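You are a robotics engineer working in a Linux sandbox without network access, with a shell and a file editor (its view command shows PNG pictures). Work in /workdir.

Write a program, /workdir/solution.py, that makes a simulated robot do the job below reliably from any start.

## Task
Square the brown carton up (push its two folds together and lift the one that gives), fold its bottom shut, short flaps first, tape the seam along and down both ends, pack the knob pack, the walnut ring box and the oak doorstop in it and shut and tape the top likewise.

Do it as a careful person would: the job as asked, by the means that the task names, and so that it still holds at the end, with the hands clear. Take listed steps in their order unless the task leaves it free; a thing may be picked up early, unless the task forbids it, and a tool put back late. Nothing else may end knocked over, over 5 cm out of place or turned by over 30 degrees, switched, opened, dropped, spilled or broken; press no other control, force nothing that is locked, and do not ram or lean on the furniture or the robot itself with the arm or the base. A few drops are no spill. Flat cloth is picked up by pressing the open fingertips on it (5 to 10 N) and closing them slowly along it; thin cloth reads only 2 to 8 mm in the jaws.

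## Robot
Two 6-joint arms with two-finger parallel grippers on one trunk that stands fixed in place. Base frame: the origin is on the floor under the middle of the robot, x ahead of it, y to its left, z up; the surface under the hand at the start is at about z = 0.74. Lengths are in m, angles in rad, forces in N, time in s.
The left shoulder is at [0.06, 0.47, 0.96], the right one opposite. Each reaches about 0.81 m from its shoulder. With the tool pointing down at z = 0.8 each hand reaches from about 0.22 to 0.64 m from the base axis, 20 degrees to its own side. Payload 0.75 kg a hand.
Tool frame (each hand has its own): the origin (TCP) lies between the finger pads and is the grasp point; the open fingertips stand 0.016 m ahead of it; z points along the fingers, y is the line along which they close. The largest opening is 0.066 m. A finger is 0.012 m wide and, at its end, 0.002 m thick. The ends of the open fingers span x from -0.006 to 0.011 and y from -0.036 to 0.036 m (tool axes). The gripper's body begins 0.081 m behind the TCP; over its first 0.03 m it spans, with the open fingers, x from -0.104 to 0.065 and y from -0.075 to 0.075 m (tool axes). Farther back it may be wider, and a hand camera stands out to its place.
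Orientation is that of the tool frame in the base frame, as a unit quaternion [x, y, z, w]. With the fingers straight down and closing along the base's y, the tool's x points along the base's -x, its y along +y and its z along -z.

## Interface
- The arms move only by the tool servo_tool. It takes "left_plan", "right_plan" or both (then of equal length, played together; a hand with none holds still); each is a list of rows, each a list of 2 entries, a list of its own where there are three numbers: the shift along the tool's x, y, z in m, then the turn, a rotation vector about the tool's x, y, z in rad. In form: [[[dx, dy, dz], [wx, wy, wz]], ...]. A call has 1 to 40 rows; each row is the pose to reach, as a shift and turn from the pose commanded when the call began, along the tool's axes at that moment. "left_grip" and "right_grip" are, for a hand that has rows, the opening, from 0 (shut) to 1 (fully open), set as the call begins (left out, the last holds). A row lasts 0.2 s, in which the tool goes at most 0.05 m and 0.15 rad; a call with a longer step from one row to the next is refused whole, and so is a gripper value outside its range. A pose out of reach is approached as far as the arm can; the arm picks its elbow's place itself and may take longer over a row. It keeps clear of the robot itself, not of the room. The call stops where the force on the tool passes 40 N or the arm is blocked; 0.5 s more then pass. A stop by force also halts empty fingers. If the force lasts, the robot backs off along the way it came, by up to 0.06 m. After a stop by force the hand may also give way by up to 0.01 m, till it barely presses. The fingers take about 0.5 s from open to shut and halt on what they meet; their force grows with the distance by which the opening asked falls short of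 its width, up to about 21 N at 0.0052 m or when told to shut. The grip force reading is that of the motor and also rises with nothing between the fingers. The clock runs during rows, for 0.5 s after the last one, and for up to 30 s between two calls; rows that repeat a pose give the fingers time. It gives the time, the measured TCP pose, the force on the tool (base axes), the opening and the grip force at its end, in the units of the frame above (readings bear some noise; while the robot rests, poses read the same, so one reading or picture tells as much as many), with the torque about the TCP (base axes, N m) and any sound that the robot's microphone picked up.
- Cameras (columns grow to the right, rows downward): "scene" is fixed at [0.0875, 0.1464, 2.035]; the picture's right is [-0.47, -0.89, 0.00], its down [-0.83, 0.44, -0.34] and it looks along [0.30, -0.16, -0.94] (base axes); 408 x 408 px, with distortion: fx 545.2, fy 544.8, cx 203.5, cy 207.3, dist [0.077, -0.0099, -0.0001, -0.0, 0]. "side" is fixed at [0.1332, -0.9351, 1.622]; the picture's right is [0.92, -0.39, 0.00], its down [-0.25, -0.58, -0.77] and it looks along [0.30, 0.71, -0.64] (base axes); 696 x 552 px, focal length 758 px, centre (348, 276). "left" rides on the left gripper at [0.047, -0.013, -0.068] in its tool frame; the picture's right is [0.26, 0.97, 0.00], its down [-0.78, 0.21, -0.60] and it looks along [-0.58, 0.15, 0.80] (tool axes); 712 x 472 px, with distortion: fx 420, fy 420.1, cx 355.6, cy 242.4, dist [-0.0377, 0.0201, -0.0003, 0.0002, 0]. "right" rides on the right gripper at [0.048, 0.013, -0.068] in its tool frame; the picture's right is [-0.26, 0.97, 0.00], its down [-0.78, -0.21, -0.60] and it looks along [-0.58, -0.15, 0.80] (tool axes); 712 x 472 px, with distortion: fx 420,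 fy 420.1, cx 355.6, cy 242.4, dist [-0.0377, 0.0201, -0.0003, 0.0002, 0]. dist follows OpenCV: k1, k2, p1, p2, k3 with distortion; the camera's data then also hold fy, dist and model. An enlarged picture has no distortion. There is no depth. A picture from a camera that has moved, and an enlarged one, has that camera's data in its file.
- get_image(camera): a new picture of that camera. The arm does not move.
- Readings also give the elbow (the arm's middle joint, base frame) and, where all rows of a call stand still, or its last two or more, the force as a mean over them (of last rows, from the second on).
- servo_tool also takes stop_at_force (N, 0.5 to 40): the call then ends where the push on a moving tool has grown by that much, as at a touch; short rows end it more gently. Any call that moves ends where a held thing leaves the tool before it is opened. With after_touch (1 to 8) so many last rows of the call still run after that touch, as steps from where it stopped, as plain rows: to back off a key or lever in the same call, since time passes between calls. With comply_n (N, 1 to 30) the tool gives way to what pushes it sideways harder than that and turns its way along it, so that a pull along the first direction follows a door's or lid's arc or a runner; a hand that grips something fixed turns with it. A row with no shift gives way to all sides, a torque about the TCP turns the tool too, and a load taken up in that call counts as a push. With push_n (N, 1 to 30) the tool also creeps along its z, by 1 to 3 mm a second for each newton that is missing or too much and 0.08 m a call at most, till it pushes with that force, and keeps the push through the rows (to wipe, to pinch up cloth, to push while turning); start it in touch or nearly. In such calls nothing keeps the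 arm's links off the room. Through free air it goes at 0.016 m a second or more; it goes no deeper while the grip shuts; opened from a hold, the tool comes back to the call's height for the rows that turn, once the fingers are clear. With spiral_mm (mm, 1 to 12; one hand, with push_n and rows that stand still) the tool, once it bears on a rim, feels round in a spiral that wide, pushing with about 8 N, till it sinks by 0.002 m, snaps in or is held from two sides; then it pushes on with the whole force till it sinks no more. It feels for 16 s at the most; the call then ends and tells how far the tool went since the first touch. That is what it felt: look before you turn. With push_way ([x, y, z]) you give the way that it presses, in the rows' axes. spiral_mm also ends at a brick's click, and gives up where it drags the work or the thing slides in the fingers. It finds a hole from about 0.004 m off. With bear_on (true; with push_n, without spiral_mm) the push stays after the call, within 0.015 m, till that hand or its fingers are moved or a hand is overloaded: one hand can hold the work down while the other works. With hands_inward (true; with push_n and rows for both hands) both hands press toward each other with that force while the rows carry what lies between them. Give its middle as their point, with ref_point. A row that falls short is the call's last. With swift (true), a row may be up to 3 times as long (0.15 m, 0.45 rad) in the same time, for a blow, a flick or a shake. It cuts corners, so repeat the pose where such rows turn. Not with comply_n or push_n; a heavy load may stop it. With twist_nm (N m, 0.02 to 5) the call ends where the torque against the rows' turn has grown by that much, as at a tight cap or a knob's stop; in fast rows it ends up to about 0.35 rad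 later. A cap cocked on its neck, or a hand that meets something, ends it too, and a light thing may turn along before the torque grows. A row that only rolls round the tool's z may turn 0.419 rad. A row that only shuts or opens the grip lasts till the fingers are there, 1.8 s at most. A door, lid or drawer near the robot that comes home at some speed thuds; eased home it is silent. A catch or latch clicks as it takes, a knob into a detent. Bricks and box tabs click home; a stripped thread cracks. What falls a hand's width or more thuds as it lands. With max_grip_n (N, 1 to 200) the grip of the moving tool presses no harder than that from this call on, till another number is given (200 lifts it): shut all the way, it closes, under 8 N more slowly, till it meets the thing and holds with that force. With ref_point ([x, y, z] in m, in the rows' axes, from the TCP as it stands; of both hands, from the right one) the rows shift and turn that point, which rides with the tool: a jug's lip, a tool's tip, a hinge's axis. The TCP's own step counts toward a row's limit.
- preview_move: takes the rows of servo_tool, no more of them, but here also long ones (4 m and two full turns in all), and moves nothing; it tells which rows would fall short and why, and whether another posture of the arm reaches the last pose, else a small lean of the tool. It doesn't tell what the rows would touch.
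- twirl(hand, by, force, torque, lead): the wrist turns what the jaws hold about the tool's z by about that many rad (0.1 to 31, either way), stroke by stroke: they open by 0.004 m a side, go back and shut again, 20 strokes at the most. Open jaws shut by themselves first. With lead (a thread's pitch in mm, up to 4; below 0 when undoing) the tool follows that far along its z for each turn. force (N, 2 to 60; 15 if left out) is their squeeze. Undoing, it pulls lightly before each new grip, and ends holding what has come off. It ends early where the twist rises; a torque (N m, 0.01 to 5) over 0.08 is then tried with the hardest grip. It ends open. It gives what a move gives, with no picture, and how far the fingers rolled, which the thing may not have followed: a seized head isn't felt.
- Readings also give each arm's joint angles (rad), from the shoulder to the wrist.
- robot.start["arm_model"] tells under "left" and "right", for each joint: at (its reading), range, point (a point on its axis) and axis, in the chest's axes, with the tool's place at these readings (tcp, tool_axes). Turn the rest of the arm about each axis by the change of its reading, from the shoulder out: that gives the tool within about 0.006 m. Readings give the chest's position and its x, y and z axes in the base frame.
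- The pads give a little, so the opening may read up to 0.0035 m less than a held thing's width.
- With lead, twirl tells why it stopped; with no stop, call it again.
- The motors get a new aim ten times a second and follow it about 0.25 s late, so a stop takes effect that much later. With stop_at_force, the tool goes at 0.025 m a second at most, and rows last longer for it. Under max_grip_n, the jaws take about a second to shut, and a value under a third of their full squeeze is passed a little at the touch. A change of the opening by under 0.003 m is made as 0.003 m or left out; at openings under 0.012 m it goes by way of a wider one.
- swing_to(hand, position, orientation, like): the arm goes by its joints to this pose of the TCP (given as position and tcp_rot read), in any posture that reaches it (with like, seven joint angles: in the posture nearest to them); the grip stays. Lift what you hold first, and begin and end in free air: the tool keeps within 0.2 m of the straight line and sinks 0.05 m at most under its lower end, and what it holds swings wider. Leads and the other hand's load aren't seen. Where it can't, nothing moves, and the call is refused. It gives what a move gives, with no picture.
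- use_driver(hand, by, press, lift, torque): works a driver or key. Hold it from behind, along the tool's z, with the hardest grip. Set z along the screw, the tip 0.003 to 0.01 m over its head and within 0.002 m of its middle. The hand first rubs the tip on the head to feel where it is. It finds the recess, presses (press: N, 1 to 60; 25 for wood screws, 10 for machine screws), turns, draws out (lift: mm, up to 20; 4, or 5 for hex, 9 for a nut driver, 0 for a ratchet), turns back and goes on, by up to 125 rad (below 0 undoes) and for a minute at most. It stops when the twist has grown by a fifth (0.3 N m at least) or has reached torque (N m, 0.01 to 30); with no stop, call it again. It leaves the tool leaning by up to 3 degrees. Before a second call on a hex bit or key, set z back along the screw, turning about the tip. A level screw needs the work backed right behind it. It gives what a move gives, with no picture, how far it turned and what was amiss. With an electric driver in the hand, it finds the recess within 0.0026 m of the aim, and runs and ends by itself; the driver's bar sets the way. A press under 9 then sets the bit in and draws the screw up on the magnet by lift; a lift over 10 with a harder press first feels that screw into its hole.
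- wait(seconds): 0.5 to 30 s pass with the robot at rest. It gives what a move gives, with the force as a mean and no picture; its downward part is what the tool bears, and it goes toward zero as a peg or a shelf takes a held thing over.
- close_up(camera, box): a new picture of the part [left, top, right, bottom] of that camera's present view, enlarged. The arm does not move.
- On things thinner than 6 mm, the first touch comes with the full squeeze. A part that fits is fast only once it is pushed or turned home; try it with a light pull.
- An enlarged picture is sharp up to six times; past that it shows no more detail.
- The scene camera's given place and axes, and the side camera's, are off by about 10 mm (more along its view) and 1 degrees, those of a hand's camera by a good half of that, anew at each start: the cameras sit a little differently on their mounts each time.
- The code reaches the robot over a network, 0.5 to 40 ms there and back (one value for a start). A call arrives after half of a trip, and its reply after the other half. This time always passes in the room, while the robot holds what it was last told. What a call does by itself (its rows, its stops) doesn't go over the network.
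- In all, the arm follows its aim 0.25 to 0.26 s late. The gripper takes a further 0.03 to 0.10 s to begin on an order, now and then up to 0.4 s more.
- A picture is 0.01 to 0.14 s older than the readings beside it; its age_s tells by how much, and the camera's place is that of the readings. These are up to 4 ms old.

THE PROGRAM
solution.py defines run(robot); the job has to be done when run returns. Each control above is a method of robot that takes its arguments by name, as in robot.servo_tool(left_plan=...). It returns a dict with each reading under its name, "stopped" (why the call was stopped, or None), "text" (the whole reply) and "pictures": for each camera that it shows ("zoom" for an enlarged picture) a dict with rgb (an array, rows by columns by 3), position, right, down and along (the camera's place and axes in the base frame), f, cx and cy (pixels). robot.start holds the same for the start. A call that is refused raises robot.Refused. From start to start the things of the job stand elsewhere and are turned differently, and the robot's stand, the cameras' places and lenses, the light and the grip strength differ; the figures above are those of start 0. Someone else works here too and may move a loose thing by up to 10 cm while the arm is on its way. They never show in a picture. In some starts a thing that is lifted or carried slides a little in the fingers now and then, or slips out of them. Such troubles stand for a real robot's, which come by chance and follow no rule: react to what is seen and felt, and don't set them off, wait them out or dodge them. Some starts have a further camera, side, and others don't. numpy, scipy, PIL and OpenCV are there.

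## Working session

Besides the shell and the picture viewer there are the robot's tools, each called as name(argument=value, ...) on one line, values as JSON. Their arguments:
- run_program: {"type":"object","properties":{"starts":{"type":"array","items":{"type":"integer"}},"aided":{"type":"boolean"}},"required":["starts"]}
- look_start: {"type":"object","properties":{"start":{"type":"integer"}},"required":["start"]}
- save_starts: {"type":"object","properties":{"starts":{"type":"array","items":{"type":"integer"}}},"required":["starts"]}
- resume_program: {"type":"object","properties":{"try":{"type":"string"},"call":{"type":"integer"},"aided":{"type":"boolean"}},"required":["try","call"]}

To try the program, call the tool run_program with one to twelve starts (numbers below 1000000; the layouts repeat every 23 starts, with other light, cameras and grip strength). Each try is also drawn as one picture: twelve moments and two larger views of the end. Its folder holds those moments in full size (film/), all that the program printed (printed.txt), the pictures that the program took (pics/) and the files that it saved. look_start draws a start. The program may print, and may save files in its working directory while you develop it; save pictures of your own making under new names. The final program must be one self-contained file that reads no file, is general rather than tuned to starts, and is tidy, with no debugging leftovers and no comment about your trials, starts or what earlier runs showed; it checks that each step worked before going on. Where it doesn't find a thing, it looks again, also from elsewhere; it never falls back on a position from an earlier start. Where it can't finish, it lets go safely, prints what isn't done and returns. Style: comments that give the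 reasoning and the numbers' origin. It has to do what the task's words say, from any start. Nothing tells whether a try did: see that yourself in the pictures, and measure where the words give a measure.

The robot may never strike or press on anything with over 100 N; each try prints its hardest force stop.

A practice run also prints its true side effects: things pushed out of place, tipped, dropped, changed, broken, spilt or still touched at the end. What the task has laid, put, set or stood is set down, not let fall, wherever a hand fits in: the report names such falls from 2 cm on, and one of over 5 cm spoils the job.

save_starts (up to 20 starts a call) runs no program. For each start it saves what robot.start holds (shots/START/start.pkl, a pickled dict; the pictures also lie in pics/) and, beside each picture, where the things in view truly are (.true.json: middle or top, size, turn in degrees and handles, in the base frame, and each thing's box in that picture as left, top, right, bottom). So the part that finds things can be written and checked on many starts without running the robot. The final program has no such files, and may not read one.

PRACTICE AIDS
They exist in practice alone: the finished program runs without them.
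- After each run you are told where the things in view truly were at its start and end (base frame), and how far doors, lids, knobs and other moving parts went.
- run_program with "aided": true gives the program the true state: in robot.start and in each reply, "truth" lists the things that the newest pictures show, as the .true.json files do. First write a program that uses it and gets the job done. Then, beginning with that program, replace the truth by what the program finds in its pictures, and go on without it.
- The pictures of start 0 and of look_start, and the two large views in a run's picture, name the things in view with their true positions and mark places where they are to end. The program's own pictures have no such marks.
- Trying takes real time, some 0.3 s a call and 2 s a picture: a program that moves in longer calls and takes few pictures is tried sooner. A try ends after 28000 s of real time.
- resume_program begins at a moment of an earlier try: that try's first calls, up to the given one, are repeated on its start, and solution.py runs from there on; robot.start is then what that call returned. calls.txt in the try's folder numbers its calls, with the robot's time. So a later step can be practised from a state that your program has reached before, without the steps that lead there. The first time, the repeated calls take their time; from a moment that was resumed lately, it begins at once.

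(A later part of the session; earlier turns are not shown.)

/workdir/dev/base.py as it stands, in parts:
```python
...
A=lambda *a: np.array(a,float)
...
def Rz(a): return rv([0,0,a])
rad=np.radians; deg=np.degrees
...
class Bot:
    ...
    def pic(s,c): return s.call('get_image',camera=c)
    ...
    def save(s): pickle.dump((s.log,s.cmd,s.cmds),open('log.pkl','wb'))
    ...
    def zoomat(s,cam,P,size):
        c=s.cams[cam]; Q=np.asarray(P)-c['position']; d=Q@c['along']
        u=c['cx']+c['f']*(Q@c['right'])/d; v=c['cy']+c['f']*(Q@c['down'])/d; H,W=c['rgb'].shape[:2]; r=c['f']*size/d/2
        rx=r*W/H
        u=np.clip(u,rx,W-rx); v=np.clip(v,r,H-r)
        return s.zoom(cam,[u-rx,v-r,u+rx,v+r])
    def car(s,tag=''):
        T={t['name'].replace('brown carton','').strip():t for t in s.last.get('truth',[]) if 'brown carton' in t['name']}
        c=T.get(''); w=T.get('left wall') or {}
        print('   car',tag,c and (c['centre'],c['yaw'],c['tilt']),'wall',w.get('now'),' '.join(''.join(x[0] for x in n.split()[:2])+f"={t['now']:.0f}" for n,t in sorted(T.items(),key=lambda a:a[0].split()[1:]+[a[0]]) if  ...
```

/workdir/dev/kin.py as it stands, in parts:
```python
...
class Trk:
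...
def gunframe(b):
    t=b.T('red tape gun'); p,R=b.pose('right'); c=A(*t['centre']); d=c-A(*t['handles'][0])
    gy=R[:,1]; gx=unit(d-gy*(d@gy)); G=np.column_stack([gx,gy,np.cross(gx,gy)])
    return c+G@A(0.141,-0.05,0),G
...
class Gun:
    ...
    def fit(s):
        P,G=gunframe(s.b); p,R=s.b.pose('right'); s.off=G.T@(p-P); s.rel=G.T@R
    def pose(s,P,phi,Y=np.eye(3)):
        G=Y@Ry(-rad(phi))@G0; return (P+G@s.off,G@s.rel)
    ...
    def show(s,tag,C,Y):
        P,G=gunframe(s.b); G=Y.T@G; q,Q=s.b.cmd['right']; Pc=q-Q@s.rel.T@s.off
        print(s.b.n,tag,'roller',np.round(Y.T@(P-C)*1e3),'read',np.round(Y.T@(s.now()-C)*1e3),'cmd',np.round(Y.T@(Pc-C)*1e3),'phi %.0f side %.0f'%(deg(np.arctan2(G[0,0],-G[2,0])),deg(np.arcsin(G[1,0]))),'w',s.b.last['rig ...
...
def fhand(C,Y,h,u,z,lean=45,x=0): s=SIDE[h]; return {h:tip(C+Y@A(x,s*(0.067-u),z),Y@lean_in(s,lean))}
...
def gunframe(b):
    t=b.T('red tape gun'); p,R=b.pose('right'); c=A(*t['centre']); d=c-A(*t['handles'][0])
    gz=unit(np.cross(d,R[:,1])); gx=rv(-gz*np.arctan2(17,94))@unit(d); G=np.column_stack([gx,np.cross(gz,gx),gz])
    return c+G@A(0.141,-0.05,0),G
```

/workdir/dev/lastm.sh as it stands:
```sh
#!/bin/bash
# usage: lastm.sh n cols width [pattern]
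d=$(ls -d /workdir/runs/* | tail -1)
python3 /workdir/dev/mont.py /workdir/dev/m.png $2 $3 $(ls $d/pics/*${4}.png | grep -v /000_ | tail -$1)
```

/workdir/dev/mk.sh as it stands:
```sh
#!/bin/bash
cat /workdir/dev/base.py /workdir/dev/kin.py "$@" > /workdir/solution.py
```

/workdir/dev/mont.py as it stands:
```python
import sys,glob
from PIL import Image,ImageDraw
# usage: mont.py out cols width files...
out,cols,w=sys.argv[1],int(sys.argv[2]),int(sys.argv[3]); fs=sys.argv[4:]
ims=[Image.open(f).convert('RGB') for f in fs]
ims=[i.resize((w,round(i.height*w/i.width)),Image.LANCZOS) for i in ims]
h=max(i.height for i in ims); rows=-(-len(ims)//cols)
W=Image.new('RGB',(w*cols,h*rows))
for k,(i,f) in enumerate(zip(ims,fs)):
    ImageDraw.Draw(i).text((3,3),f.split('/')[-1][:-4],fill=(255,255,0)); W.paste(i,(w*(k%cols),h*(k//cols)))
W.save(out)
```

resume_program(try="043_start13", call=104, aided=true)

```text
start 13: the program ran to its end; ended at 224 s after 20 calls; force stops 0; side effects: parcel back bottom is still touched; parcel front bottom is still touched; parcel gun is still touched; parcel gun does not stay where it was left; picture: runs/044_start13/film.png
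truly, at the start (base frame, m): brown carton middle [0.39, -0.09, 0.742], turned -90.0 degrees; knob pack middle [0.55, 0.005, 0.756], turned 97.0 degrees; brown carton inside top [0.348, -0.09, 0.808], turned -90.0 degrees; walnut ring box middle [0.393, 0.183, 0.759], turned 20.0 degrees; oak doorstop middle [0.466, 0.117, 0.757], turned 88.0 degrees; brown carton front bottom flap middle [0.309, -0.09, 0.742], turned to 0.0 degrees (shut 90.0, open 0.0); brown carton left bottom flap middle [0.313, -0.06, 0.748], turned to 0.0 degrees (shut 90.0, open 0.0); brown carton back bottom flap middle [0.309, -0.22, 0.75], turned to 0.0 degrees (shut 90.0, open 0.0); brown carton left wall middle [0.39, -0.06, 0.748], turned to 2.0 degrees (shut 90.0, open 0.0); brown carton back wall middle [0.39, -0.22, 0.75], turned to 178.0 degrees (shut 90.0, open 0.0); brown carton left top flap middle [0.467, -0.06, 0.748], turned to 0.0 degrees (shut 90.0, open 0.0); brown carton front top flap middle [0.471, -0.09, 0.742], turned to 0.0 degrees (shut 90.0, open 0.0); brown carton back top flap middle [0.471, -0.22, 0.75], turned to 0.0 degrees (shut 90.0, open 0.0); red tape gun middle [0.434, -0.461, 0.769], turned 10.0 degrees; carton leaflet middle [0.719, -0.155, 0.873], turned -90.0 degrees
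truly, at the end (base frame, m): brown carton middle [0.401, -0.057, 0.854], turned -21.0 degrees; knob pack middle [0.598, 0.008, 0.756], turned 90.0 degrees; brown carton inside top [0.425, 0.006, 0.896], turned -21.0 degrees; walnut ring box middle [0.393, 0.183, 0.759], turned 20.0 degrees; oak doorstop middle [0.468, 0.121, 0.757], turned 88.0 degrees; brown carton front bottom flap middle [0.413, -0.026, 0.902], turned to 90.4 degrees (shut 90.0, open 0.0); brown carton left bottom flap middle [0.366, 0.027, 0.898], turned to 90.0 degrees (shut 90.0, open 0.0); brown carton back bottom flap middle [0.44, 0.036, 0.903], turned to 88.3 degrees (shut 90.0, open 0.0); brown carton right bottom flap middle [0.486, -0.017, 0.898], turned to 90.1 degrees (shut 90.0, open 0.0); brown carton left wall middle [0.336, 0.039, 0.854], turned to 88.4 degrees (shut 90.0, open 0.0); brown carton back wall middle [0.452, 0.067, 0.854], turned to 91.6 degrees (shut 90.0, open 0.0); brown carton right wall middle [0.517, -0.029, 0.854], turned to 88.4 degrees (shut 90.0, open 0.0); red tape gun middle [0.549, -0.152, 0.971], turned 153.0 degrees; brown carton front top flap middle [0.401, -0.056, 0.773], turned to 0.8 degrees (shut 90.0, open 0.0); brown carton left top flap middle [0.336, 0.039, 0.776], turned to 0.0 degrees (shut 90.0, open 0.0); brown carton back top flap middle [0.451, 0.065, 0.773], turned to 3.6 degrees (shut 90.0, open 0.0)
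truly, parts that move: brown carton front bottom flap turns from 90 (shut) to 0 (open) degrees: 0 at the start, -1.5 to 90.4 on the way, 90.4 at the end; brown carton left bottom flap turns from 90 (shut) to 0 (open) degrees: 0 at the start, 0 to 90.3 on the way, 90 at the end; brown carton back bottom flap turns from 90 (shut) to 0 (open) degrees: 0 at the start, 0 to 90.2 on the way, 88.3 at the end; brown carton left wall turns from 90 (shut) to 0 (open) degrees: 2 at the start, 2 to 88.4 on the way, 88.4 at the end; brown carton back wall turns from 90 (shut) to 0 (open) degrees: 178 at the start, 91.6 to 178 on the way, 91.6 at the end; brown carton left top flap turns from 90 (shut) to 0 (open) degrees: 0 at the start, 0 to 0 on the way, 0 at the end; brown carton front top flap turns from 90 (shut) to 0 (open) degrees: 0 at the start, -1.3 to 2.5 on the way, 0.8 at the end; brown carton back top flap turns from 90 (shut) to 0 (open) degrees: 0 at the start, 0 to 4.4 on the way, 3.6 at the end
[-0.2496  0.0337 -0.0197] [ 0.2709 26.5053 -1.1503]
106 pre roller [137.  11. -27.] read [139.   6. -24.] cmd [140.   0. -12.] phi -46 side 2 w 0.0217 
107 pre roller [131.   4. -46.] read [131.   5. -45.] cmd [130.   0. -32.] phi -45 side 1 w 0.0217 
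108 pre roller [118.   3. -45.] read [118.   2. -45.] cmd [118.  -1. -26.] phi -46 side 1 w 0.0217 
{'left': array([-0.006, -0.002, -0.006]), 'right': array([ 0.0017, -0.0012,  0.0177])}
109 on roller [113.   7. -46.] read [110.   6. -43.] cmd [ 98.   0. -22.] phi -44 side 1 w 0.0217 
[0.22, 0.52, -0.05]
110 on roller [112.   6. -50.] read [106.   5. -42.] cmd [ 88.   0. -22.] phi -42 side 1 w 0.022 
[0.26, 0.7, -0.1]
111 up roller [112.   7. -21.] read [102.   6.  -9.] cmd [90.  0. 18.] phi -42 side 1 w 0.0224 
112 up roller [112.   8.  -5.] read [100.   8.   7.] cmd [90.  0. 32.] phi -37 side 1 w 0.0224 
113 rim roller [107.   1.   5.] read [93.  2. 15.] cmd [73.  0. 26.] phi -26 side -0 w 0.0224 
114 top roller [107.   3.   5.] read [85. -0. 15.] cmd [53.  0. 22.] phi -13 side 0 w 0.0228 
   car  ([0.34, -0.09, 0.854], -32.0, 90) wall 87.1 bb=87 fb=90 lb=90 rb=90 bt=0 ft=2 rt=-0
   car  ([0.401, -0.057, 0.854], -21.0, 90) wall 88.4 bb=88 fb=90 lb=90 rb=90 bt=4 ft=1 lt=0
118 top roller [-63.  14.  15.] read [-60.   6.  14.] cmd [-62.   0.  22.] phi 30 side 3 w 0.0217 
120 top roller [-98.  13.  14.] read [-96.   6.  12.] cmd [-97.   0.  22.] phi 51 side 2 w 0.0217 
   car  ([0.401, -0.057, 0.854], -21.0, 90) wall 88.4 bb=88 fb=90 lb=90 rb=90 bt=4 ft=1 lt=0
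121 rim roller [-111.   18.  -14.] read [-105.    4.  -11.] cmd [-102.    0.   -2.] phi 61 side 4 w 0.0217 
   car  ([0.401, -0.057, 0.854], -21.0, 90) wall 88.4 bb=88 fb=90 lb=90 rb=90 bt=4 ft=1 lt=0
122 down roller [-109.   20.  -44.] read [-102.    5.  -40.] cmd [-97.   0. -32.] phi 61 side 4 w 0.0217 
   car  ([0.401, -0.057, 0.854], -21.0, 90) wall 88.4 bb=88 fb=90 lb=90 rb=90 bt=4 ft=1 lt=0
122  l p[0.404 0.007 0.914] e[-0. -8. 24.] r[-2.4  0.4  0.2] F[-1.4, -0.1, 14.2] w0.0661
122  r p[ 0.631 -0.218  1.01 ] e[ 2. -4. -5.] r[-1.  -0.3  0.1] F[1.8, 0.1, -1.9] w0.0217
```

```bash
cd /workdir; dev/lastm.sh 2 2 560
```

```text
(no output)
```

View /workdir/dev/m.png

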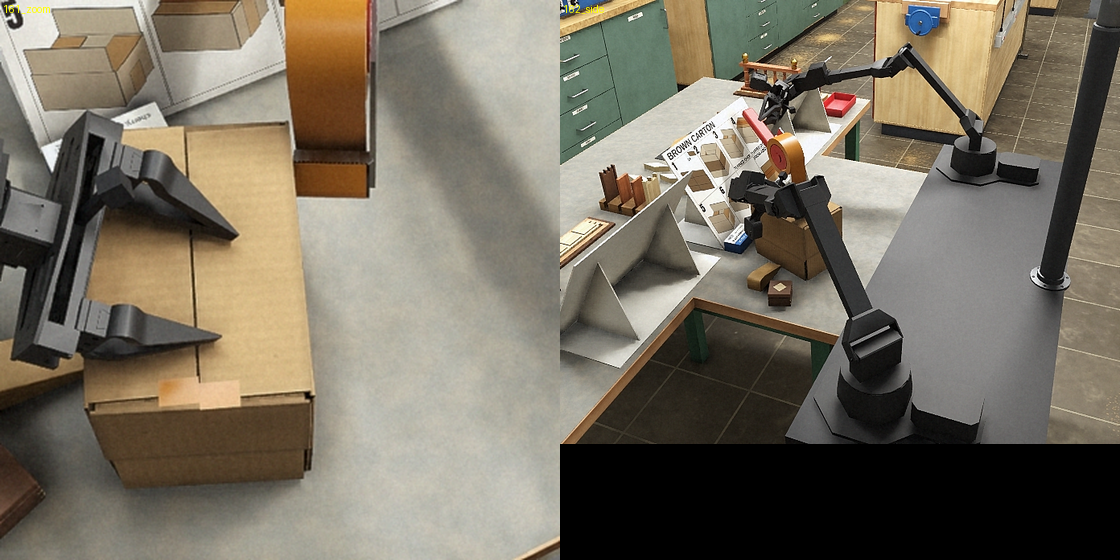

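```bash
cd /workdir; cat > dev/e32.py <<'E'
START=13
def run(robot):
    b=Bot(robot,('044_start13',106))
    b.pic('side'); C=A(0.3785,-0.0345,0.902); Y=Rz(rad(-32)); Y2=Y@Rz(np.pi)
    g=Gun(b)
    T=Trk(b); T.bias={'left':A(-0.006,-0.002,-0.006),'right':A(0,0,0.018)}
    def go(x,z,phi,n=None,d=0.0,gain=0.8,step=0.006,tag=''):
        P=C+Y2@A(x,0,z); N=np.zeros(3) if n is None else Y2@A(np.sin(rad(n)),0,np.cos(rad(n)))
        r=T.go({'right':g.pose(P-d*N,phi,Y2)},step=step); e=P-gunframe(b)[0]
        T.bias['right']+=gain*(e-N*(e@N)); g.show(tag,C,Y2); print('      tq',b.last['right_torque'],'F',b.last['right_wrist_force'])
    go(0.135,-0.035,-68,step=0.02); g.fit(); go(0.12,-0.035,-68)
    go(0.1115,-0.035,-68,90,0.012); go(0.1115,-0.035,-68,90,0.022)
    go(0.1115,-0.015,-68,90,0.022); go(0.1115,0.002,-68,90,0.022)
    go(0.108,0.013,-60,55,0.014); go(0.099,0.0165,-45,15,0.01); go(0.08,0.0165,-25,0,0.01); go(0.055,0.0165,-15,0,0.01); b.car()
    if abs(gunframe(b)[0][2]-0.918)<0.006:
        T.go([fhand(C,Y,'left',0.08,0.018,58,0.01),fhand(C,Y,'left',0.02,0.018,58)],step=0.01)
        T.go(fhand(C,Y,'left',0.02,-0.015,58),step=0.01); b.car()
        go(0,0.0165,0,0,0.01); go(-0.06,0.0165,20,0,0.01)
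    b.zoomat('scene',C,0.3); b.pic('side')
    b.save()
E
dev/mk.sh dev/e32.py
```

```text
(no output)
```

resume_program(try="044_start13", call=106, aided=true)

```text
start 13: the program ran to its end; ended at 218 s after 17 calls; force stops 0; side effects: parcel back bottom is still touched; parcel gun is still touched; picture: runs/045_start13/film.png
truly, at the start (base frame, m): brown carton middle [0.39, -0.09, 0.742], turned -90.0 degrees; knob pack middle [0.55, 0.005, 0.756], turned 97.0 degrees; brown carton inside top [0.348, -0.09, 0.808], turned -90.0 degrees; walnut ring box middle [0.393, 0.183, 0.759], turned 20.0 degrees; oak doorstop middle [0.466, 0.117, 0.757], turned 88.0 degrees; brown carton front bottom flap middle [0.309, -0.09, 0.742], turned to 0.0 degrees (shut 90.0, open 0.0); brown carton left bottom flap middle [0.313, -0.06, 0.748], turned to 0.0 degrees (shut 90.0, open 0.0); brown carton back bottom flap middle [0.309, -0.22, 0.75], turned to 0.0 degrees (shut 90.0, open 0.0); brown carton left wall middle [0.39, -0.06, 0.748], turned to 2.0 degrees (shut 90.0, open 0.0); brown carton back wall middle [0.39, -0.22, 0.75], turned to 178.0 degrees (shut 90.0, open 0.0); brown carton left top flap middle [0.467, -0.06, 0.748], turned to 0.0 degrees (shut 90.0, open 0.0); brown carton front top flap middle [0.471, -0.09, 0.742], turned to 0.0 degrees (shut 90.0, open 0.0); brown carton back top flap middle [0.471, -0.22, 0.75], turned to 0.0 degrees (shut 90.0, open 0.0); red tape gun middle [0.434, -0.461, 0.769], turned 10.0 degrees; carton leaflet middle [0.719, -0.155, 0.873], turned -90.0 degrees
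truly, at the end (base frame, m): brown carton middle [0.375, -0.094, 0.854], turned -34.0 degrees; knob pack middle [0.598, 0.008, 0.756], turned 90.0 degrees; brown carton inside top [0.413, -0.038, 0.894], turned -34.0 degrees; walnut ring box middle [0.393, 0.183, 0.759], turned 20.0 degrees; oak doorstop middle [0.466, 0.117, 0.757], turned 88.0 degrees; brown carton back bottom flap middle [0.437, -0.014, 0.899], turned to 90.4 degrees (shut 90.0, open 0.0); brown carton left bottom flap middle [0.361, -0.005, 0.896], turned to 90.0 degrees (shut 90.0, open 0.0); brown carton front bottom flap middle [0.394, -0.066, 0.901], turned to 90.3 degrees (shut 90.0, open 0.0); brown carton back wall middle [0.454, 0.013, 0.85], turned to 92.9 degrees (shut 90.0, open 0.0); brown carton left wall middle [0.334, 0.013, 0.852], turned to 87.1 degrees (shut 90.0, open 0.0); red tape gun middle [0.413, -0.056, 0.986], turned -151.0 degrees; brown carton right bottom flap middle [0.469, -0.074, 0.896], turned to 90.0 degrees (shut 90.0, open 0.0); brown carton back top flap middle [0.447, 0.002, 0.771], turned to 18.6 degrees (shut 90.0, open 0.0); brown carton right wall middle [0.495, -0.095, 0.852], turned to 87.1 degrees (shut 90.0, open 0.0); brown carton left top flap middle [0.333, 0.012, 0.775], turned to 0.0 degrees (shut 90.0, open 0.0); brown carton front top flap middle [0.373, -0.097, 0.773], turned to -1.3 degrees (shut 90.0, open 0.0)
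truly, parts that move: brown carton front bottom flap turns from 90 (shut) to 0 (open) degrees: 0 at the start, 0 to 90.4 on the way, 90.3 at the end; brown carton left bottom flap turns from 90 (shut) to 0 (open) degrees: 0 at the start, 0 to 90.6 on the way, 90 at the end; brown carton back bottom flap turns from 90 (shut) to 0 (open) degrees: 0 at the start, 0 to 90.4 on the way, 90.4 at the end; brown carton left wall turns from 90 (shut) to 0 (open) degrees: 2 at the start, 2 to 87.1 on the way, 87.1 at the end; brown carton back wall turns from 90 (shut) to 0 (open) degrees: 178 at the start, 92.9 to 178 on the way, 92.9 at the end; brown carton left top flap turns from 90 (shut) to 0 (open) degrees: 0 at the start, 0 to 0 on the way, 0 at the end; brown carton front top flap turns from 90 (shut) to 0 (open) degrees: 0 at the start, -1.3 to 11.3 on the way, -1.3 at the end; brown carton back top flap turns from 90 (shut) to 0 (open) degrees: 0 at the start, -6.6 to 18.6 on the way, 18.6 at the end
108  roller [143.   7.   5.] read [144.  -5.   3.] cmd [135.   0. -17.] phi -71 side 0 w 0.0217 
      tq [-0.37, -0.22, -0.13] F [-1.3, -3.4, 7.2]
109  roller [148.   8.  12.] read [154. -18.  -8.] cmd [114.  -5. -49.] phi -75 side -0 w 0.0232 
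      tq [-0.35, -0.7, -0.08] F [-10.3, 9.5, 14.8]
  REACH right row 9 (row 9: the arm would meet the robot's body; short by 0.005 m and 0.0 rad)
110  roller [119.   5.  35.] read [123. -28. -33.] cmd [123. -28. -33.] phi -87 side 1 w 0.0266 
      tq [-0.62, -0.97, 0.05] F [-9.5, 9.1, 15.1]
  REACH right row 1 (row 1: the arm would meet the robot's body; short by 0.006 m and 0.0 rad)
111  roller [119.   5.  35.] read [123. -29. -33.] cmd [123. -29. -33.] phi -87 side 1 w 0.0266 
      tq [-0.57, -0.94, 0.03] F [-9.1, 8.0, 14.9]
  REACH right row 1 (row 1: the arm would meet the robot's body; short by 0.006 m and 0.017 rad)
112  roller [119.   5.  35.] read [124. -29. -33.] cmd [124. -29. -33.] phi -87 side 1 w 0.0266 
      tq [-0.56, -0.99, 0.05] F [-10.0, 8.1, 15.4]
  REACH right row 1 (row 1: the arm would meet the robot's body; short by 0.005 m and 0.017 rad)
113  roller [119.   5.  35.] read [124. -29. -33.] cmd [124. -29. -33.] phi -87 side 1 w 0.0266 
      tq [-0.61, -1.03, 0.08] F [-9.3, 9.5, 15.1]
114  roller [54.  5. 15.] read [ 66. -14. -81.] cmd [ 73. -23. -52.] phi -84 side 6 w 0.0296 
      tq [-0.53, -1.37, 0.36] F [-8.1, 10.2, 1.9]
115  roller [47.  9. 16.] read [ 85. -15. -78.] cmd [ 89. -26. -44.] phi -69 side 8 w 0.03 
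      tq [-0.38, -1.02, -0.02] F [-11.2, 10.0, 2.7]
116  roller [35. 24. 19.] read [105. -25. -62.] cmd [112. -33. -34.] phi -50 side 14 w 0.0304 
      tq [-0.48, -0.86, -0.15] F [-8.7, 8.1, 7.7]
117  roller [-6. 50. 20.] read [ 65. -30. -55.] cmd [114. -39. -24.] phi -40 side 24 w 0.0296 
      tq [-0.97, -1.02, -0.01] F [-1.2, 5.0, 7.0]
   car  ([0.362, -0.113, 0.854], -34.0, 90) wall 87.1 bb=90 fb=90 lb=91 rb=91 bt=-2 ft=4 lt=0
   car  ([0.362, -0.113, 0.854], -34.0, 90) wall 87.1 bb=90 fb=90 lb=91 rb=90 bt=-3 ft=5 lt=0
120  roller [-46.  97.  13.] read [ 40. -34. -65.] cmd [ 90. -49. -24.] phi -26 side 39 w 0.0296 
      tq [-0.6, -0.44, 0.21] F [2.1, 7.0, 5.4]
121  roller [-32. 101. -26.] read [-28. -49. -88.] cmd [ 18. -87. -24.] phi 31 side 42 w 0.0217 
      tq [-0.15, -0.15, 0.05] F [-7.2, -4.4, -3.8]
```

```bash
cd /workdir; dev/lastm.sh 2 2 560
```

```text
(no output)
```

View /workdir/dev/m.png

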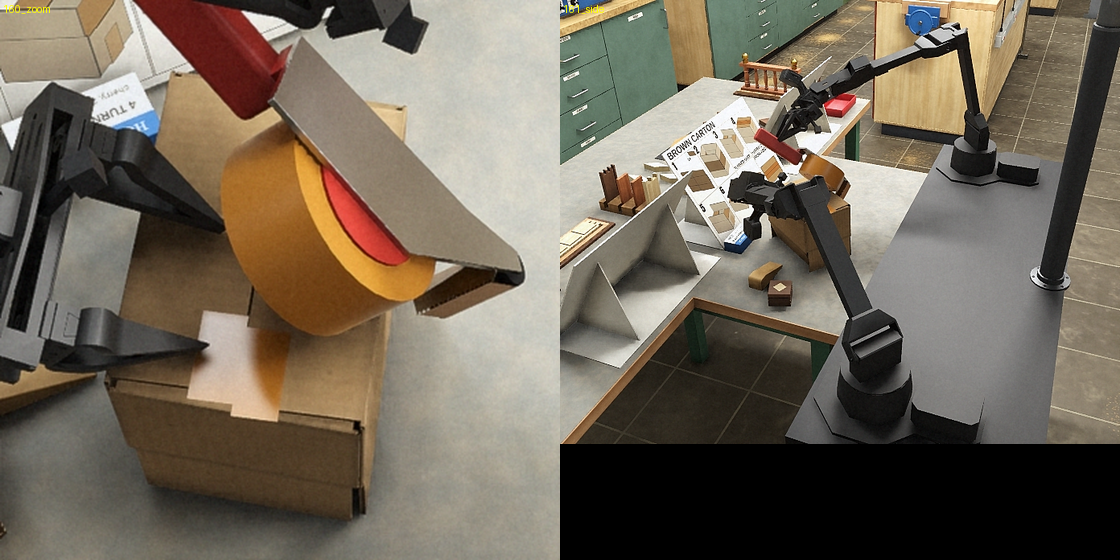

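```bash
cd /workdir; cat > dev/e33.py <<'E'
START=13
def run(robot):
    b=Bot(robot,('044_start13',106))
    b.pic('side'); C=A(0.3785,-0.0345,0.902); Y=Rz(rad(-32)); Y2=Y@Rz(np.pi)
    g=Gun(b)
    T=Trk(b); T.bias={'left':A(-0.006,-0.002,-0.006),'right':A(0,0,0.012)}
    def go(x,z,phi,step=0.008,tag=''):
        r=T.go({'right':g.pose(C+Y2@A(x,0,z),phi,Y2)},step=step)
        if tag: g.show(tag,C,Y2); print('      tq %.2f'%(A(*b.last['right_torque'])@Y[:,1]))
    go(0.13,-0.03,-10,0.02,'free')
    for d in (0.025,0.04,0.055,0.07):
        go(0.1115-d,-0.03,-10,tag=str(d)); b.car(); go(0.13,-0.03,-10,0.02); go(0.14,0.04,-10,0.02); b.zoomat('side',C+Y2@A(0.1,0,-0.02),0.2); b.pic('side'); go(0.13,-0.03,-10,0.02,'free')
    b.save()
E
dev/mk.sh dev/e33.py
```

```text
(no output)
```

resume_program(try="044_start13", call=106, aided=true)

```text
start 13: the program ran to its end; ended at 214 s after 26 calls; force stops 0; side effects: parcel front bottom is still touched; parcel gun is still touched; parcel back bottom is still touched; picture: runs/046_start13/film.png
truly, at the start (base frame, m): brown carton middle [0.39, -0.09, 0.742], turned -90.0 degrees; knob pack middle [0.55, 0.005, 0.756], turned 97.0 degrees; brown carton inside top [0.348, -0.09, 0.808], turned -90.0 degrees; walnut ring box middle [0.393, 0.183, 0.759], turned 20.0 degrees; oak doorstop middle [0.466, 0.117, 0.757], turned 88.0 degrees; brown carton front bottom flap middle [0.309, -0.09, 0.742], turned to 0.0 degrees (shut 90.0, open 0.0); brown carton left bottom flap middle [0.313, -0.06, 0.748], turned to 0.0 degrees (shut 90.0, open 0.0); brown carton back bottom flap middle [0.309, -0.22, 0.75], turned to 0.0 degrees (shut 90.0, open 0.0); brown carton left wall middle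 [0.39, -0.06, 0.748], turned to 2.0 degrees (shut 90.0, open 0.0); brown carton back wall middle [0.39, -0.22, 0.75], turned to 178.0 degrees (shut 90.0, open 0.0); brown carton left top flap middle [0.467, -0.06, 0.748], turned to 0.0 degrees (shut 90.0, open 0.0); brown carton front top flap middle [0.471, -0.09, 0.742], turned to 0.0 degrees (shut 90.0, open 0.0); brown carton back top flap middle [0.471, -0.22, 0.75], turned to 0.0 degrees (shut 90.0, open 0.0); red tape gun middle [0.434, -0.461, 0.769], turned 10.0 degrees; carton leaflet middle [0.719, -0.155, 0.873], turned -90.0 degrees
truly, at the end (base frame, m): brown carton middle [0.34, -0.09, 0.854], turned -32.0 degrees; knob pack middle [0.598, 0.008, 0.756], turned 90.0 degrees; brown carton inside top [0.376, -0.033, 0.896], turned -32.0 degrees; walnut ring box middle [0.393, 0.183, 0.759], turned 20.0 degrees; oak doorstop middle [0.466, 0.117, 0.757], turned 88.0 degrees; brown carton front bottom flap middle [0.358, -0.062, 0.902], turned to 90.4 degrees (shut 90.0, open 0.0); brown carton back bottom flap middle [0.399, -0.008, 0.904], turned to 86.7 degrees (shut 90.0, open 0.0); brown carton right bottom flap middle [0.433, -0.068, 0.898], turned to 90.0 degrees (shut 90.0, open 0.0); brown carton left bottom flap middle [0.324, -0.002, 0.898], turned to 90.0 degrees (shut 90.0, open 0.0); brown carton back wall middle [0.417, 0.02, 0.854], turned to 93.0 degrees (shut 90.0, open 0.0); brown carton right wall middle [0.461, -0.087, 0.854], turned to 87.0 degrees (shut 90.0, open 0.0); brown carton left wall middle [0.297, 0.017, 0.854], turned to 87.0 degrees (shut 90.0, open 0.0); red tape gun middle [0.201, 0.068, 0.996], turned -46.0 degrees; brown carton front top flap middle [0.341,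 -0.089, 0.773], turned to 2.3 degrees (shut 90.0, open 0.0); brown carton back top flap middle [0.417, 0.02, 0.773], turned to 0.1 degrees (shut 90.0, open 0.0); brown carton left top flap middle [0.297, 0.017, 0.776], turned to 0.0 degrees (shut 90.0, open 0.0)
truly, parts that move: brown carton front bottom flap turns from 90 (shut) to 0 (open) degrees: 0 at the start, 0 to 90.4 on the way, 90.4 at the end; brown carton left bottom flap turns from 90 (shut) to 0 (open) degrees: 0 at the start, 0 to 90 on the way, 90 at the end; brown carton back bottom flap turns from 90 (shut) to 0 (open) degrees: 0 at the start, 0 to 86.7 on the way, 86.7 at the end; brown carton left wall turns from 90 (shut) to 0 (open) degrees: 2 at the start, 2 to 87 on the way, 87 at the end; brown carton back wall turns from 90 (shut) to 0 (open) degrees: 178 at the start, 93 to 178 on the way, 93 at the end; brown carton left top flap turns from 90 (shut) to 0 (open) degrees: 0 at the start, 0 to 0 on the way, 0 at the end; brown carton front top flap turns from 90 (shut) to 0 (open) degrees: 0 at the start, 0 to 2.4 on the way, 2.3 at the end; brown carton back top flap turns from 90 (shut) to 0 (open) degrees: 0 at the start, 0 to 0.1 on the way, 0.1 at the end
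108 free roller [129.   6. -35.] read [129.   5. -34.] cmd [130.   0. -18.] phi -10 side 1 w 0.0217 
      tq 0.05
109 0.025 roller [113.   6. -36.] read [106.   5. -34.] cmd [ 86.   0. -18.] phi -7 side 1 w 0.0217 
      tq 0.58
   car  ([0.34, -0.09, 0.854], -32.0, 90) wall 87.0 bb=87 fb=90 lb=90 rb=90 bt=0 ft=2 lt=0
114 free roller [135.   4. -30.] read [130.   5. -27.] cmd [130.  -0. -18.] phi -9 side 1 w 0.0217 
      tq -0.00
115 0.04 roller [112.   3. -39.] read [ 95.   4. -33.] cmd [ 72.   0. -18.] phi -4 side 1 w 0.0224 
      tq 0.73
   car  ([0.34, -0.09, 0.854], -32.0, 90) wall 87.0 bb=87 fb=90 lb=90 rb=90 bt=0 ft=2 lt=0
120 free roller [131.   4. -30.] read [129.   5. -27.] cmd [130.  -0. -18.] phi -10 side 1 w 0.0217 
      tq 0.00
121 0.055 roller [111.   5. -42.] read [ 82.   3. -33.] cmd [ 57.   0. -18.] phi -1 side 1 w 0.0232 
      tq 0.81
   car  ([0.34, -0.09, 0.854], -32.0, 90) wall 87.0 bb=87 fb=90 lb=90 rb=90 bt=0 ft=2 lt=0
126 free roller [133.   7. -32.] read [130.   4. -25.] cmd [130.  -0. -18.] phi -10 side 1 w 0.0217 
      tq 0.01
127 0.07 roller [113.   9. -47.] read [ 71.   3. -33.] cmd [ 41.   0. -18.] phi 3 side 2 w 0.0239 
      tq 0.89
   car  ([0.34, -0.09, 0.854], -32.0, 90) wall 87.0 bb=87 fb=90 lb=90 rb=90 bt=0 ft=2 lt=0
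132 free roller [132.  13. -36.] read [130.   5. -26.] cmd [130.  -0. -18.] phi -10 side 3 w 0.0217 
      tq 0.00
```

```bash
cd /workdir; dev/lastm.sh 4 4 320 zoom
```

```text
(no output)
```

View /workdir/dev/m.png

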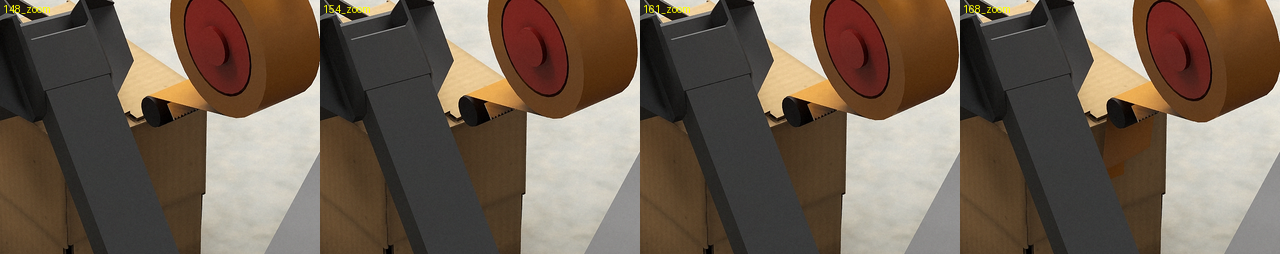

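```bash
cd /workdir; python3 - <<'E'
import cv2,numpy as np
a=[cv2.imread(f'runs/046_start13/pics/{n}_zoom.png')[150:500,230:560] for n in (161,168)]
cv2.imwrite('dev/m.png',cv2.resize((255*(np.hstack(a)/255.)**0.55).astype('u1'),None,fx=1.4,fy=1.4))
E
```

```text
(no output)
```

View /workdir/dev/m.png

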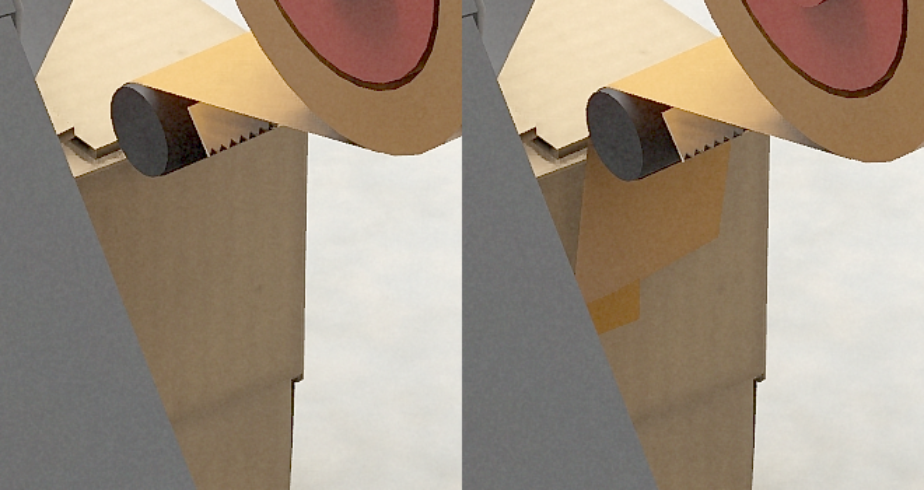

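```bash
cd /workdir; tail -1 runs/046_start13/calls.txt; cat > dev/e34.py <<'E'
START=13
def run(robot):
    b=Bot(robot,('046_start13',132))
    b.pic('side'); C=A(0.3785,-0.0345,0.902); Y=Rz(rad(-32)); Y2=Y@Rz(np.pi)
    g=Gun(b)
    T=Trk(b); T.bias={'left':A(-0.006,-0.002,-0.006),'right':A(0,0,0.012)}
    def go(x,z,phi,n=None,d=0.0,gain=0.8,step=0.006,tag=''):
        P=C+Y2@A(x,0,z); N=np.zeros(3) if n is None else Y2@A(np.sin(rad(n)),0,np.cos(rad(n)))
        r=T.go({'right':g.pose(P-d*N,phi,Y2)},step=step); e=P-gunframe(b)[0]
        T.bias['right']+=gain*(e-N*(e@N)); g.show('%.2f'%(A(*b.last['right_torque'])@Y[:,1]),C,Y2)
    go(0.125,0.028,-5); go(0.08,0.028,0); go(0.08,0.0165,0,0,0.012); go(0.055,0.0165,0,0,0.012)
    T.go([fhand(C,Y,'left',0.08,0.018,58,0.01),fhand(C,Y,'left',0.02,0.018,58)],step=0.01)
    T.go(fhand(C,Y,'left',0.02,-0.015,58),step=0.01); b.car()
    go(0,0.0165,10,0,0.01); go(-0.06,0.0165,30,0,0.01); b.zoomat('side',C+Y2@A(0.1,0,-0.02),0.2); b.pic('side')
    go(-0.092,0.0165,60,0,0.012); go(-0.108,0.012,70,-45,0.012); go(-0.1115,-0.005,75,-90,0.018); go(-0.1115,-0.025,78,-90,0.02); go(-0.1115,-0.05,78,-90,0.02); b.car()
    b.zoomat('scene',C,0.35)
    for phi in (55,40,28):
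        go(-0.1115-(0.005 if phi<35 else 0),-0.05,phi,-90,0.02); b.zoomat('scene',C,0.35); b.pic('side')
    go(-0.16,-0.05,30); go(-0.17,0.06,30); b.zoomat('scene',C,0.35)
    b.save()
E
dev/mk.sh dev/e34.py
```

```text
132 213.7 s servo_tool
```

resume_program(try="046_start13", call=132, aided=true)

```text
start 13: the program ran to its end; ended at 273 s after 29 calls; force stops 0; side effects: parcel back bottom is still touched; parcel gun is still touched; picture: runs/047_start13/film.png
truly, at the start (base frame, m): brown carton middle [0.39, -0.09, 0.742], turned -90.0 degrees; knob pack middle [0.55, 0.005, 0.756], turned 97.0 degrees; brown carton inside top [0.348, -0.09, 0.808], turned -90.0 degrees; walnut ring box middle [0.393, 0.183, 0.759], turned 20.0 degrees; oak doorstop middle [0.466, 0.117, 0.757], turned 88.0 degrees; brown carton front bottom flap middle [0.309, -0.09, 0.742], turned to 0.0 degrees (shut 90.0, open 0.0); brown carton left bottom flap middle [0.313, -0.06, 0.748], turned to 0.0 degrees (shut 90.0, open 0.0); brown carton back bottom flap middle [0.309, -0.22, 0.75], turned to 0.0 degrees (shut 90.0, open 0.0); brown carton left wall middle [0.39, -0.06, 0.748], turned to 2.0 degrees (shut 90.0, open 0.0); brown carton back wall middle [0.39, -0.22, 0.75], turned to 178.0 degrees (shut 90.0, open 0.0); brown carton left top flap middle [0.467, -0.06, 0.748], turned to 0.0 degrees (shut 90.0, open 0.0); brown carton front top flap middle [0.471, -0.09, 0.742], turned to 0.0 degrees (shut 90.0, open 0.0); brown carton back top flap middle [0.471, -0.22, 0.75], turned to 0.0 degrees (shut 90.0, open 0.0); red tape gun middle [0.434, -0.461, 0.769], turned 10.0 degrees; carton leaflet middle [0.719, -0.155, 0.873],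 turned -90.0 degrees
truly, at the end (base frame, m): brown carton middle [0.335, -0.084, 0.854], turned -33.0 degrees; knob pack middle [0.598, 0.008, 0.756], turned 91.0 degrees; brown carton inside top [0.372, -0.028, 0.896], turned -33.0 degrees; walnut ring box middle [0.393, 0.183, 0.759], turned 20.0 degrees; oak doorstop middle [0.466, 0.117, 0.757], turned 88.0 degrees; brown carton back bottom flap middle [0.396, -0.003, 0.902], turned to 90.4 degrees (shut 90.0, open 0.0); brown carton back wall middle [0.414, 0.024, 0.854], turned to 93.0 degrees (shut 90.0, open 0.0); brown carton right bottom flap middle [0.428, -0.063, 0.898], turned to 90.0 degrees (shut 90.0, open 0.0); brown carton left bottom flap middle [0.32, 0.004, 0.898], turned to 90.0 degrees (shut 90.0, open 0.0); brown carton front bottom flap middle [0.35, -0.061, 0.922], turned to 53.1 degrees (shut 90.0, open 0.0); brown carton right wall middle [0.455, -0.083, 0.854], turned to 87.0 degrees (shut 90.0, open 0.0); brown carton left wall middle [0.294, 0.024, 0.854], turned to 87.0 degrees (shut 90.0, open 0.0); brown carton back top flap middle [0.413, 0.023, 0.773], turned to 1.8 degrees (shut 90.0, open 0.0); red tape gun middle [0.543, -0.127, 1.114], turned 156.0 degrees; brown carton right top flap middle [0.454, -0.083, 0.777], turned to 1.5 degrees (shut 90.0, open 0.0); brown carton left top flap middle [0.294, 0.024, 0.776], turned to 0.0 degrees (shut 90.0, open 0.0)
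truly, parts that move: brown carton front bottom flap turns from 90 (shut) to 0 (open) degrees: 0 at the start, 0 to 90.4 on the way, 53.1 at the end; brown carton left bottom flap turns from 90 (shut) to 0 (open) degrees: 0 at the start, 0 to 90 on the way, 90 at the end; brown carton back bottom flap turns from 90 (shut) to 0 (open) degrees: 0 at the start, 0 to 90.4 on the way, 90.4 at the end; brown carton left wall turns from 90 (shut) to 0 (open) degrees: 2 at the start, 2 to 87 on the way, 87 at the end; brown carton back wall turns from 90 (shut) to 0 (open) degrees: 178 at the start, 93 to 178 on the way, 93 at the end; brown carton left top flap turns from 90 (shut) to 0 (open) degrees: 0 at the start, 0 to 0 on the way, 0 at the end; brown carton front top flap turns from 90 (shut) to 0 (open) degrees: 0 at the start, 0 to 2.4 on the way, 0.4 at the end; brown carton back top flap turns from 90 (shut) to 0 (open) degrees: 0 at the start, 0 to 1.9 on the way, 1.8 at the end
134 0.07 roller [124.   8.  15.] read [124.  10.  14.] cmd [125.  -0.  40.] phi -7 side 2 w 0.0217 
135 -0.09 roller [80. -1. 32.] read [79.  0. 31.] cmd [81. -6. 51.] phi -1 side 2 w 0.0217 
136 -0.17 roller [78. -6. 17.] read [80. -4. 16.] cmd [81. -6. 24.] phi -1 side 1 w 0.0217 
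137 -0.17 roller [57.  0. 17.] read [58.  2. 16.] cmd [58. -1. 24.] phi -1 side 1 w 0.0217 
   car  ([0.342, -0.088, 0.854], -32.0, 90) wall 87.0 bb=90 fb=86 lb=90 rb=90 bt=2 ft=0 lt=0
140 -0.21 roller [-1.  5. 21.] read [ 2.  6. 19.] cmd [ 1. -1. 26.] phi 10 side 1 w 0.0217 
141 -0.28 roller [-60.   2.  21.] read [-57.   2.  18.] cmd [-58.  -5.  26.] phi 30 side 1 w 0.0217 
144 -0.40 roller [-104.   -4.   11.] read [-95.  -4.  15.] cmd [-90.  -6.  24.] phi 59 side -0 w 0.0217 
145 -0.69 roller [-106.   -4.    7.] read [-99.  -2.  13.] cmd [-88.  -3.  23.] phi 68 side -2 w 0.0217 
146 -0.44 roller [-107.   -4.    6.] read [-99.  -2.  13.] cmd [-81.   0.  15.] phi 73 side -3 w 0.0217 
147 0.51 roller [-107.   -2.    5.] read [-103.   -1.    1.] cmd [-79.   3. -14.] phi 80 side -4 w 0.0217 
148 -0.98 roller [-105.   15. -105.] read [-85.   6. -72.] cmd [-79.   5. -63.] phi 69 side 2 w 0.0236 
   car  ([0.335, -0.084, 0.854], -33.0, 90) wall 87.0 bb=90 fb=53 lb=90 rb=90 bt=2 lt=0
150 -0.40 roller [-116.    7.  -65.] read [-84.  -3. -41.] cmd [-79.  -7. -19.] phi 47 side 3 w 0.0236 
153 -0.29 roller [-120.    3.  -44.] read [-83.  -8. -27.] cmd [-79. -13.  -8.] phi 32 side 4 w 0.0236 
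156 -0.38 roller [-139.    0.  -48.] read [-99. -11. -39.] cmd [-84. -16. -25.] phi 20 side 3 w 0.0236 
159 -0.40 roller [-185.    2.  -48.] read [-147.  -10.  -39.] cmd [-148.  -16.  -27.] phi 21 side 4 w 0.0236 
160 -0.36 roller [-183.   -0.   63.] read [-144.  -11.   72.] cmd [-137.  -17.   82.] phi 22 side 3 w 0.0236
```

```bash
cd /workdir; python3 dev/mont.py dev/m.png 3 420 $(ls runs/047_start13/pics/*zoom.png | tail -6 | sed -n '1p;2p;6p')
```

```text
(no output)
```

View /workdir/dev/m.png

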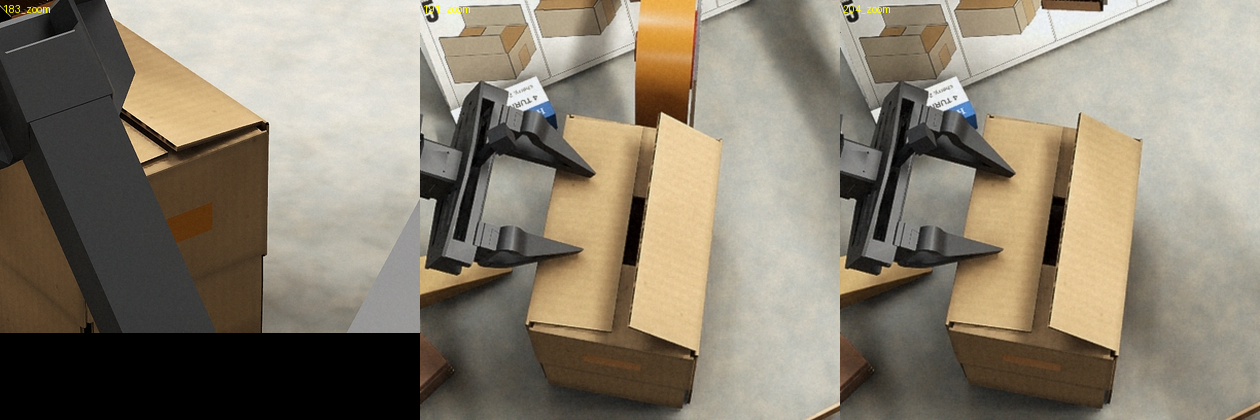

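```bash
cd /workdir; cat > dev/e35.py <<'E'
START=13
def run(robot):
    b=Bot(robot,('046_start13',132))
    b.pic('side'); C=A(0.3785,-0.0345,0.902); Y=Rz(rad(-32)); Y2=Y@Rz(np.pi)
    g=Gun(b)
    T=Trk(b); T.bias={'left':A(-0.006,-0.002,-0.006),'right':A(0,0,0.0)}
    def go(x,z,phi,gain=0.7,step=0.008,pr=True):
        P=C+Y2@A(x,0,z)
        r=T.go({'right':g.pose(P,phi,Y2)},step=step); e=P-gunframe(b)[0]
        T.bias['right']+=gain*Y2[:,1]*(e@Y2[:,1])
        if pr: g.show('%.2f'%(A(*b.last['right_torque'])@Y[:,1]),C,Y2)
    Z=lambda:(b.zoomat('scene',C+Y2@A(0.02,0,0),0.22),b.pic('side'))
    go(0.13,0.05,0,pr=0,step=0.02); go(0.075,0.045,0,pr=0); go(0.075,0.004,0); go(0.055,0.004,10)
    T.go([fhand(C,Y,'left',0.08,0.018,58,0.01),fhand(C,Y,'left',0.015,0.018,58)],step=0.01)
    T.go(fhand(C,Y,'left',0.015,-0.015,58),step=0.01); b.car()
    go(0.04,0.004,15); go(0.04,0.04,15); go(0.005,0.04,20); Z(); go(0.005,0.004,20); go(-0.01,0.004,20); Z()
    go(-0.01,0.04,20); go(-0.065,0.04,20); Z(); go(-0.065,0.004,20); go(-0.075,0.004,20); Z()
    go(-0.075,0.004,-40); go(-0.075,0.004,-58); go(-0.075,0.045,-40,step=0.02); go(-0.075,0.045,20,step=0.02); Z(); b.car()
    b.save()
E
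dev/mk.sh dev/e35.py
```

```text
(no output)
```

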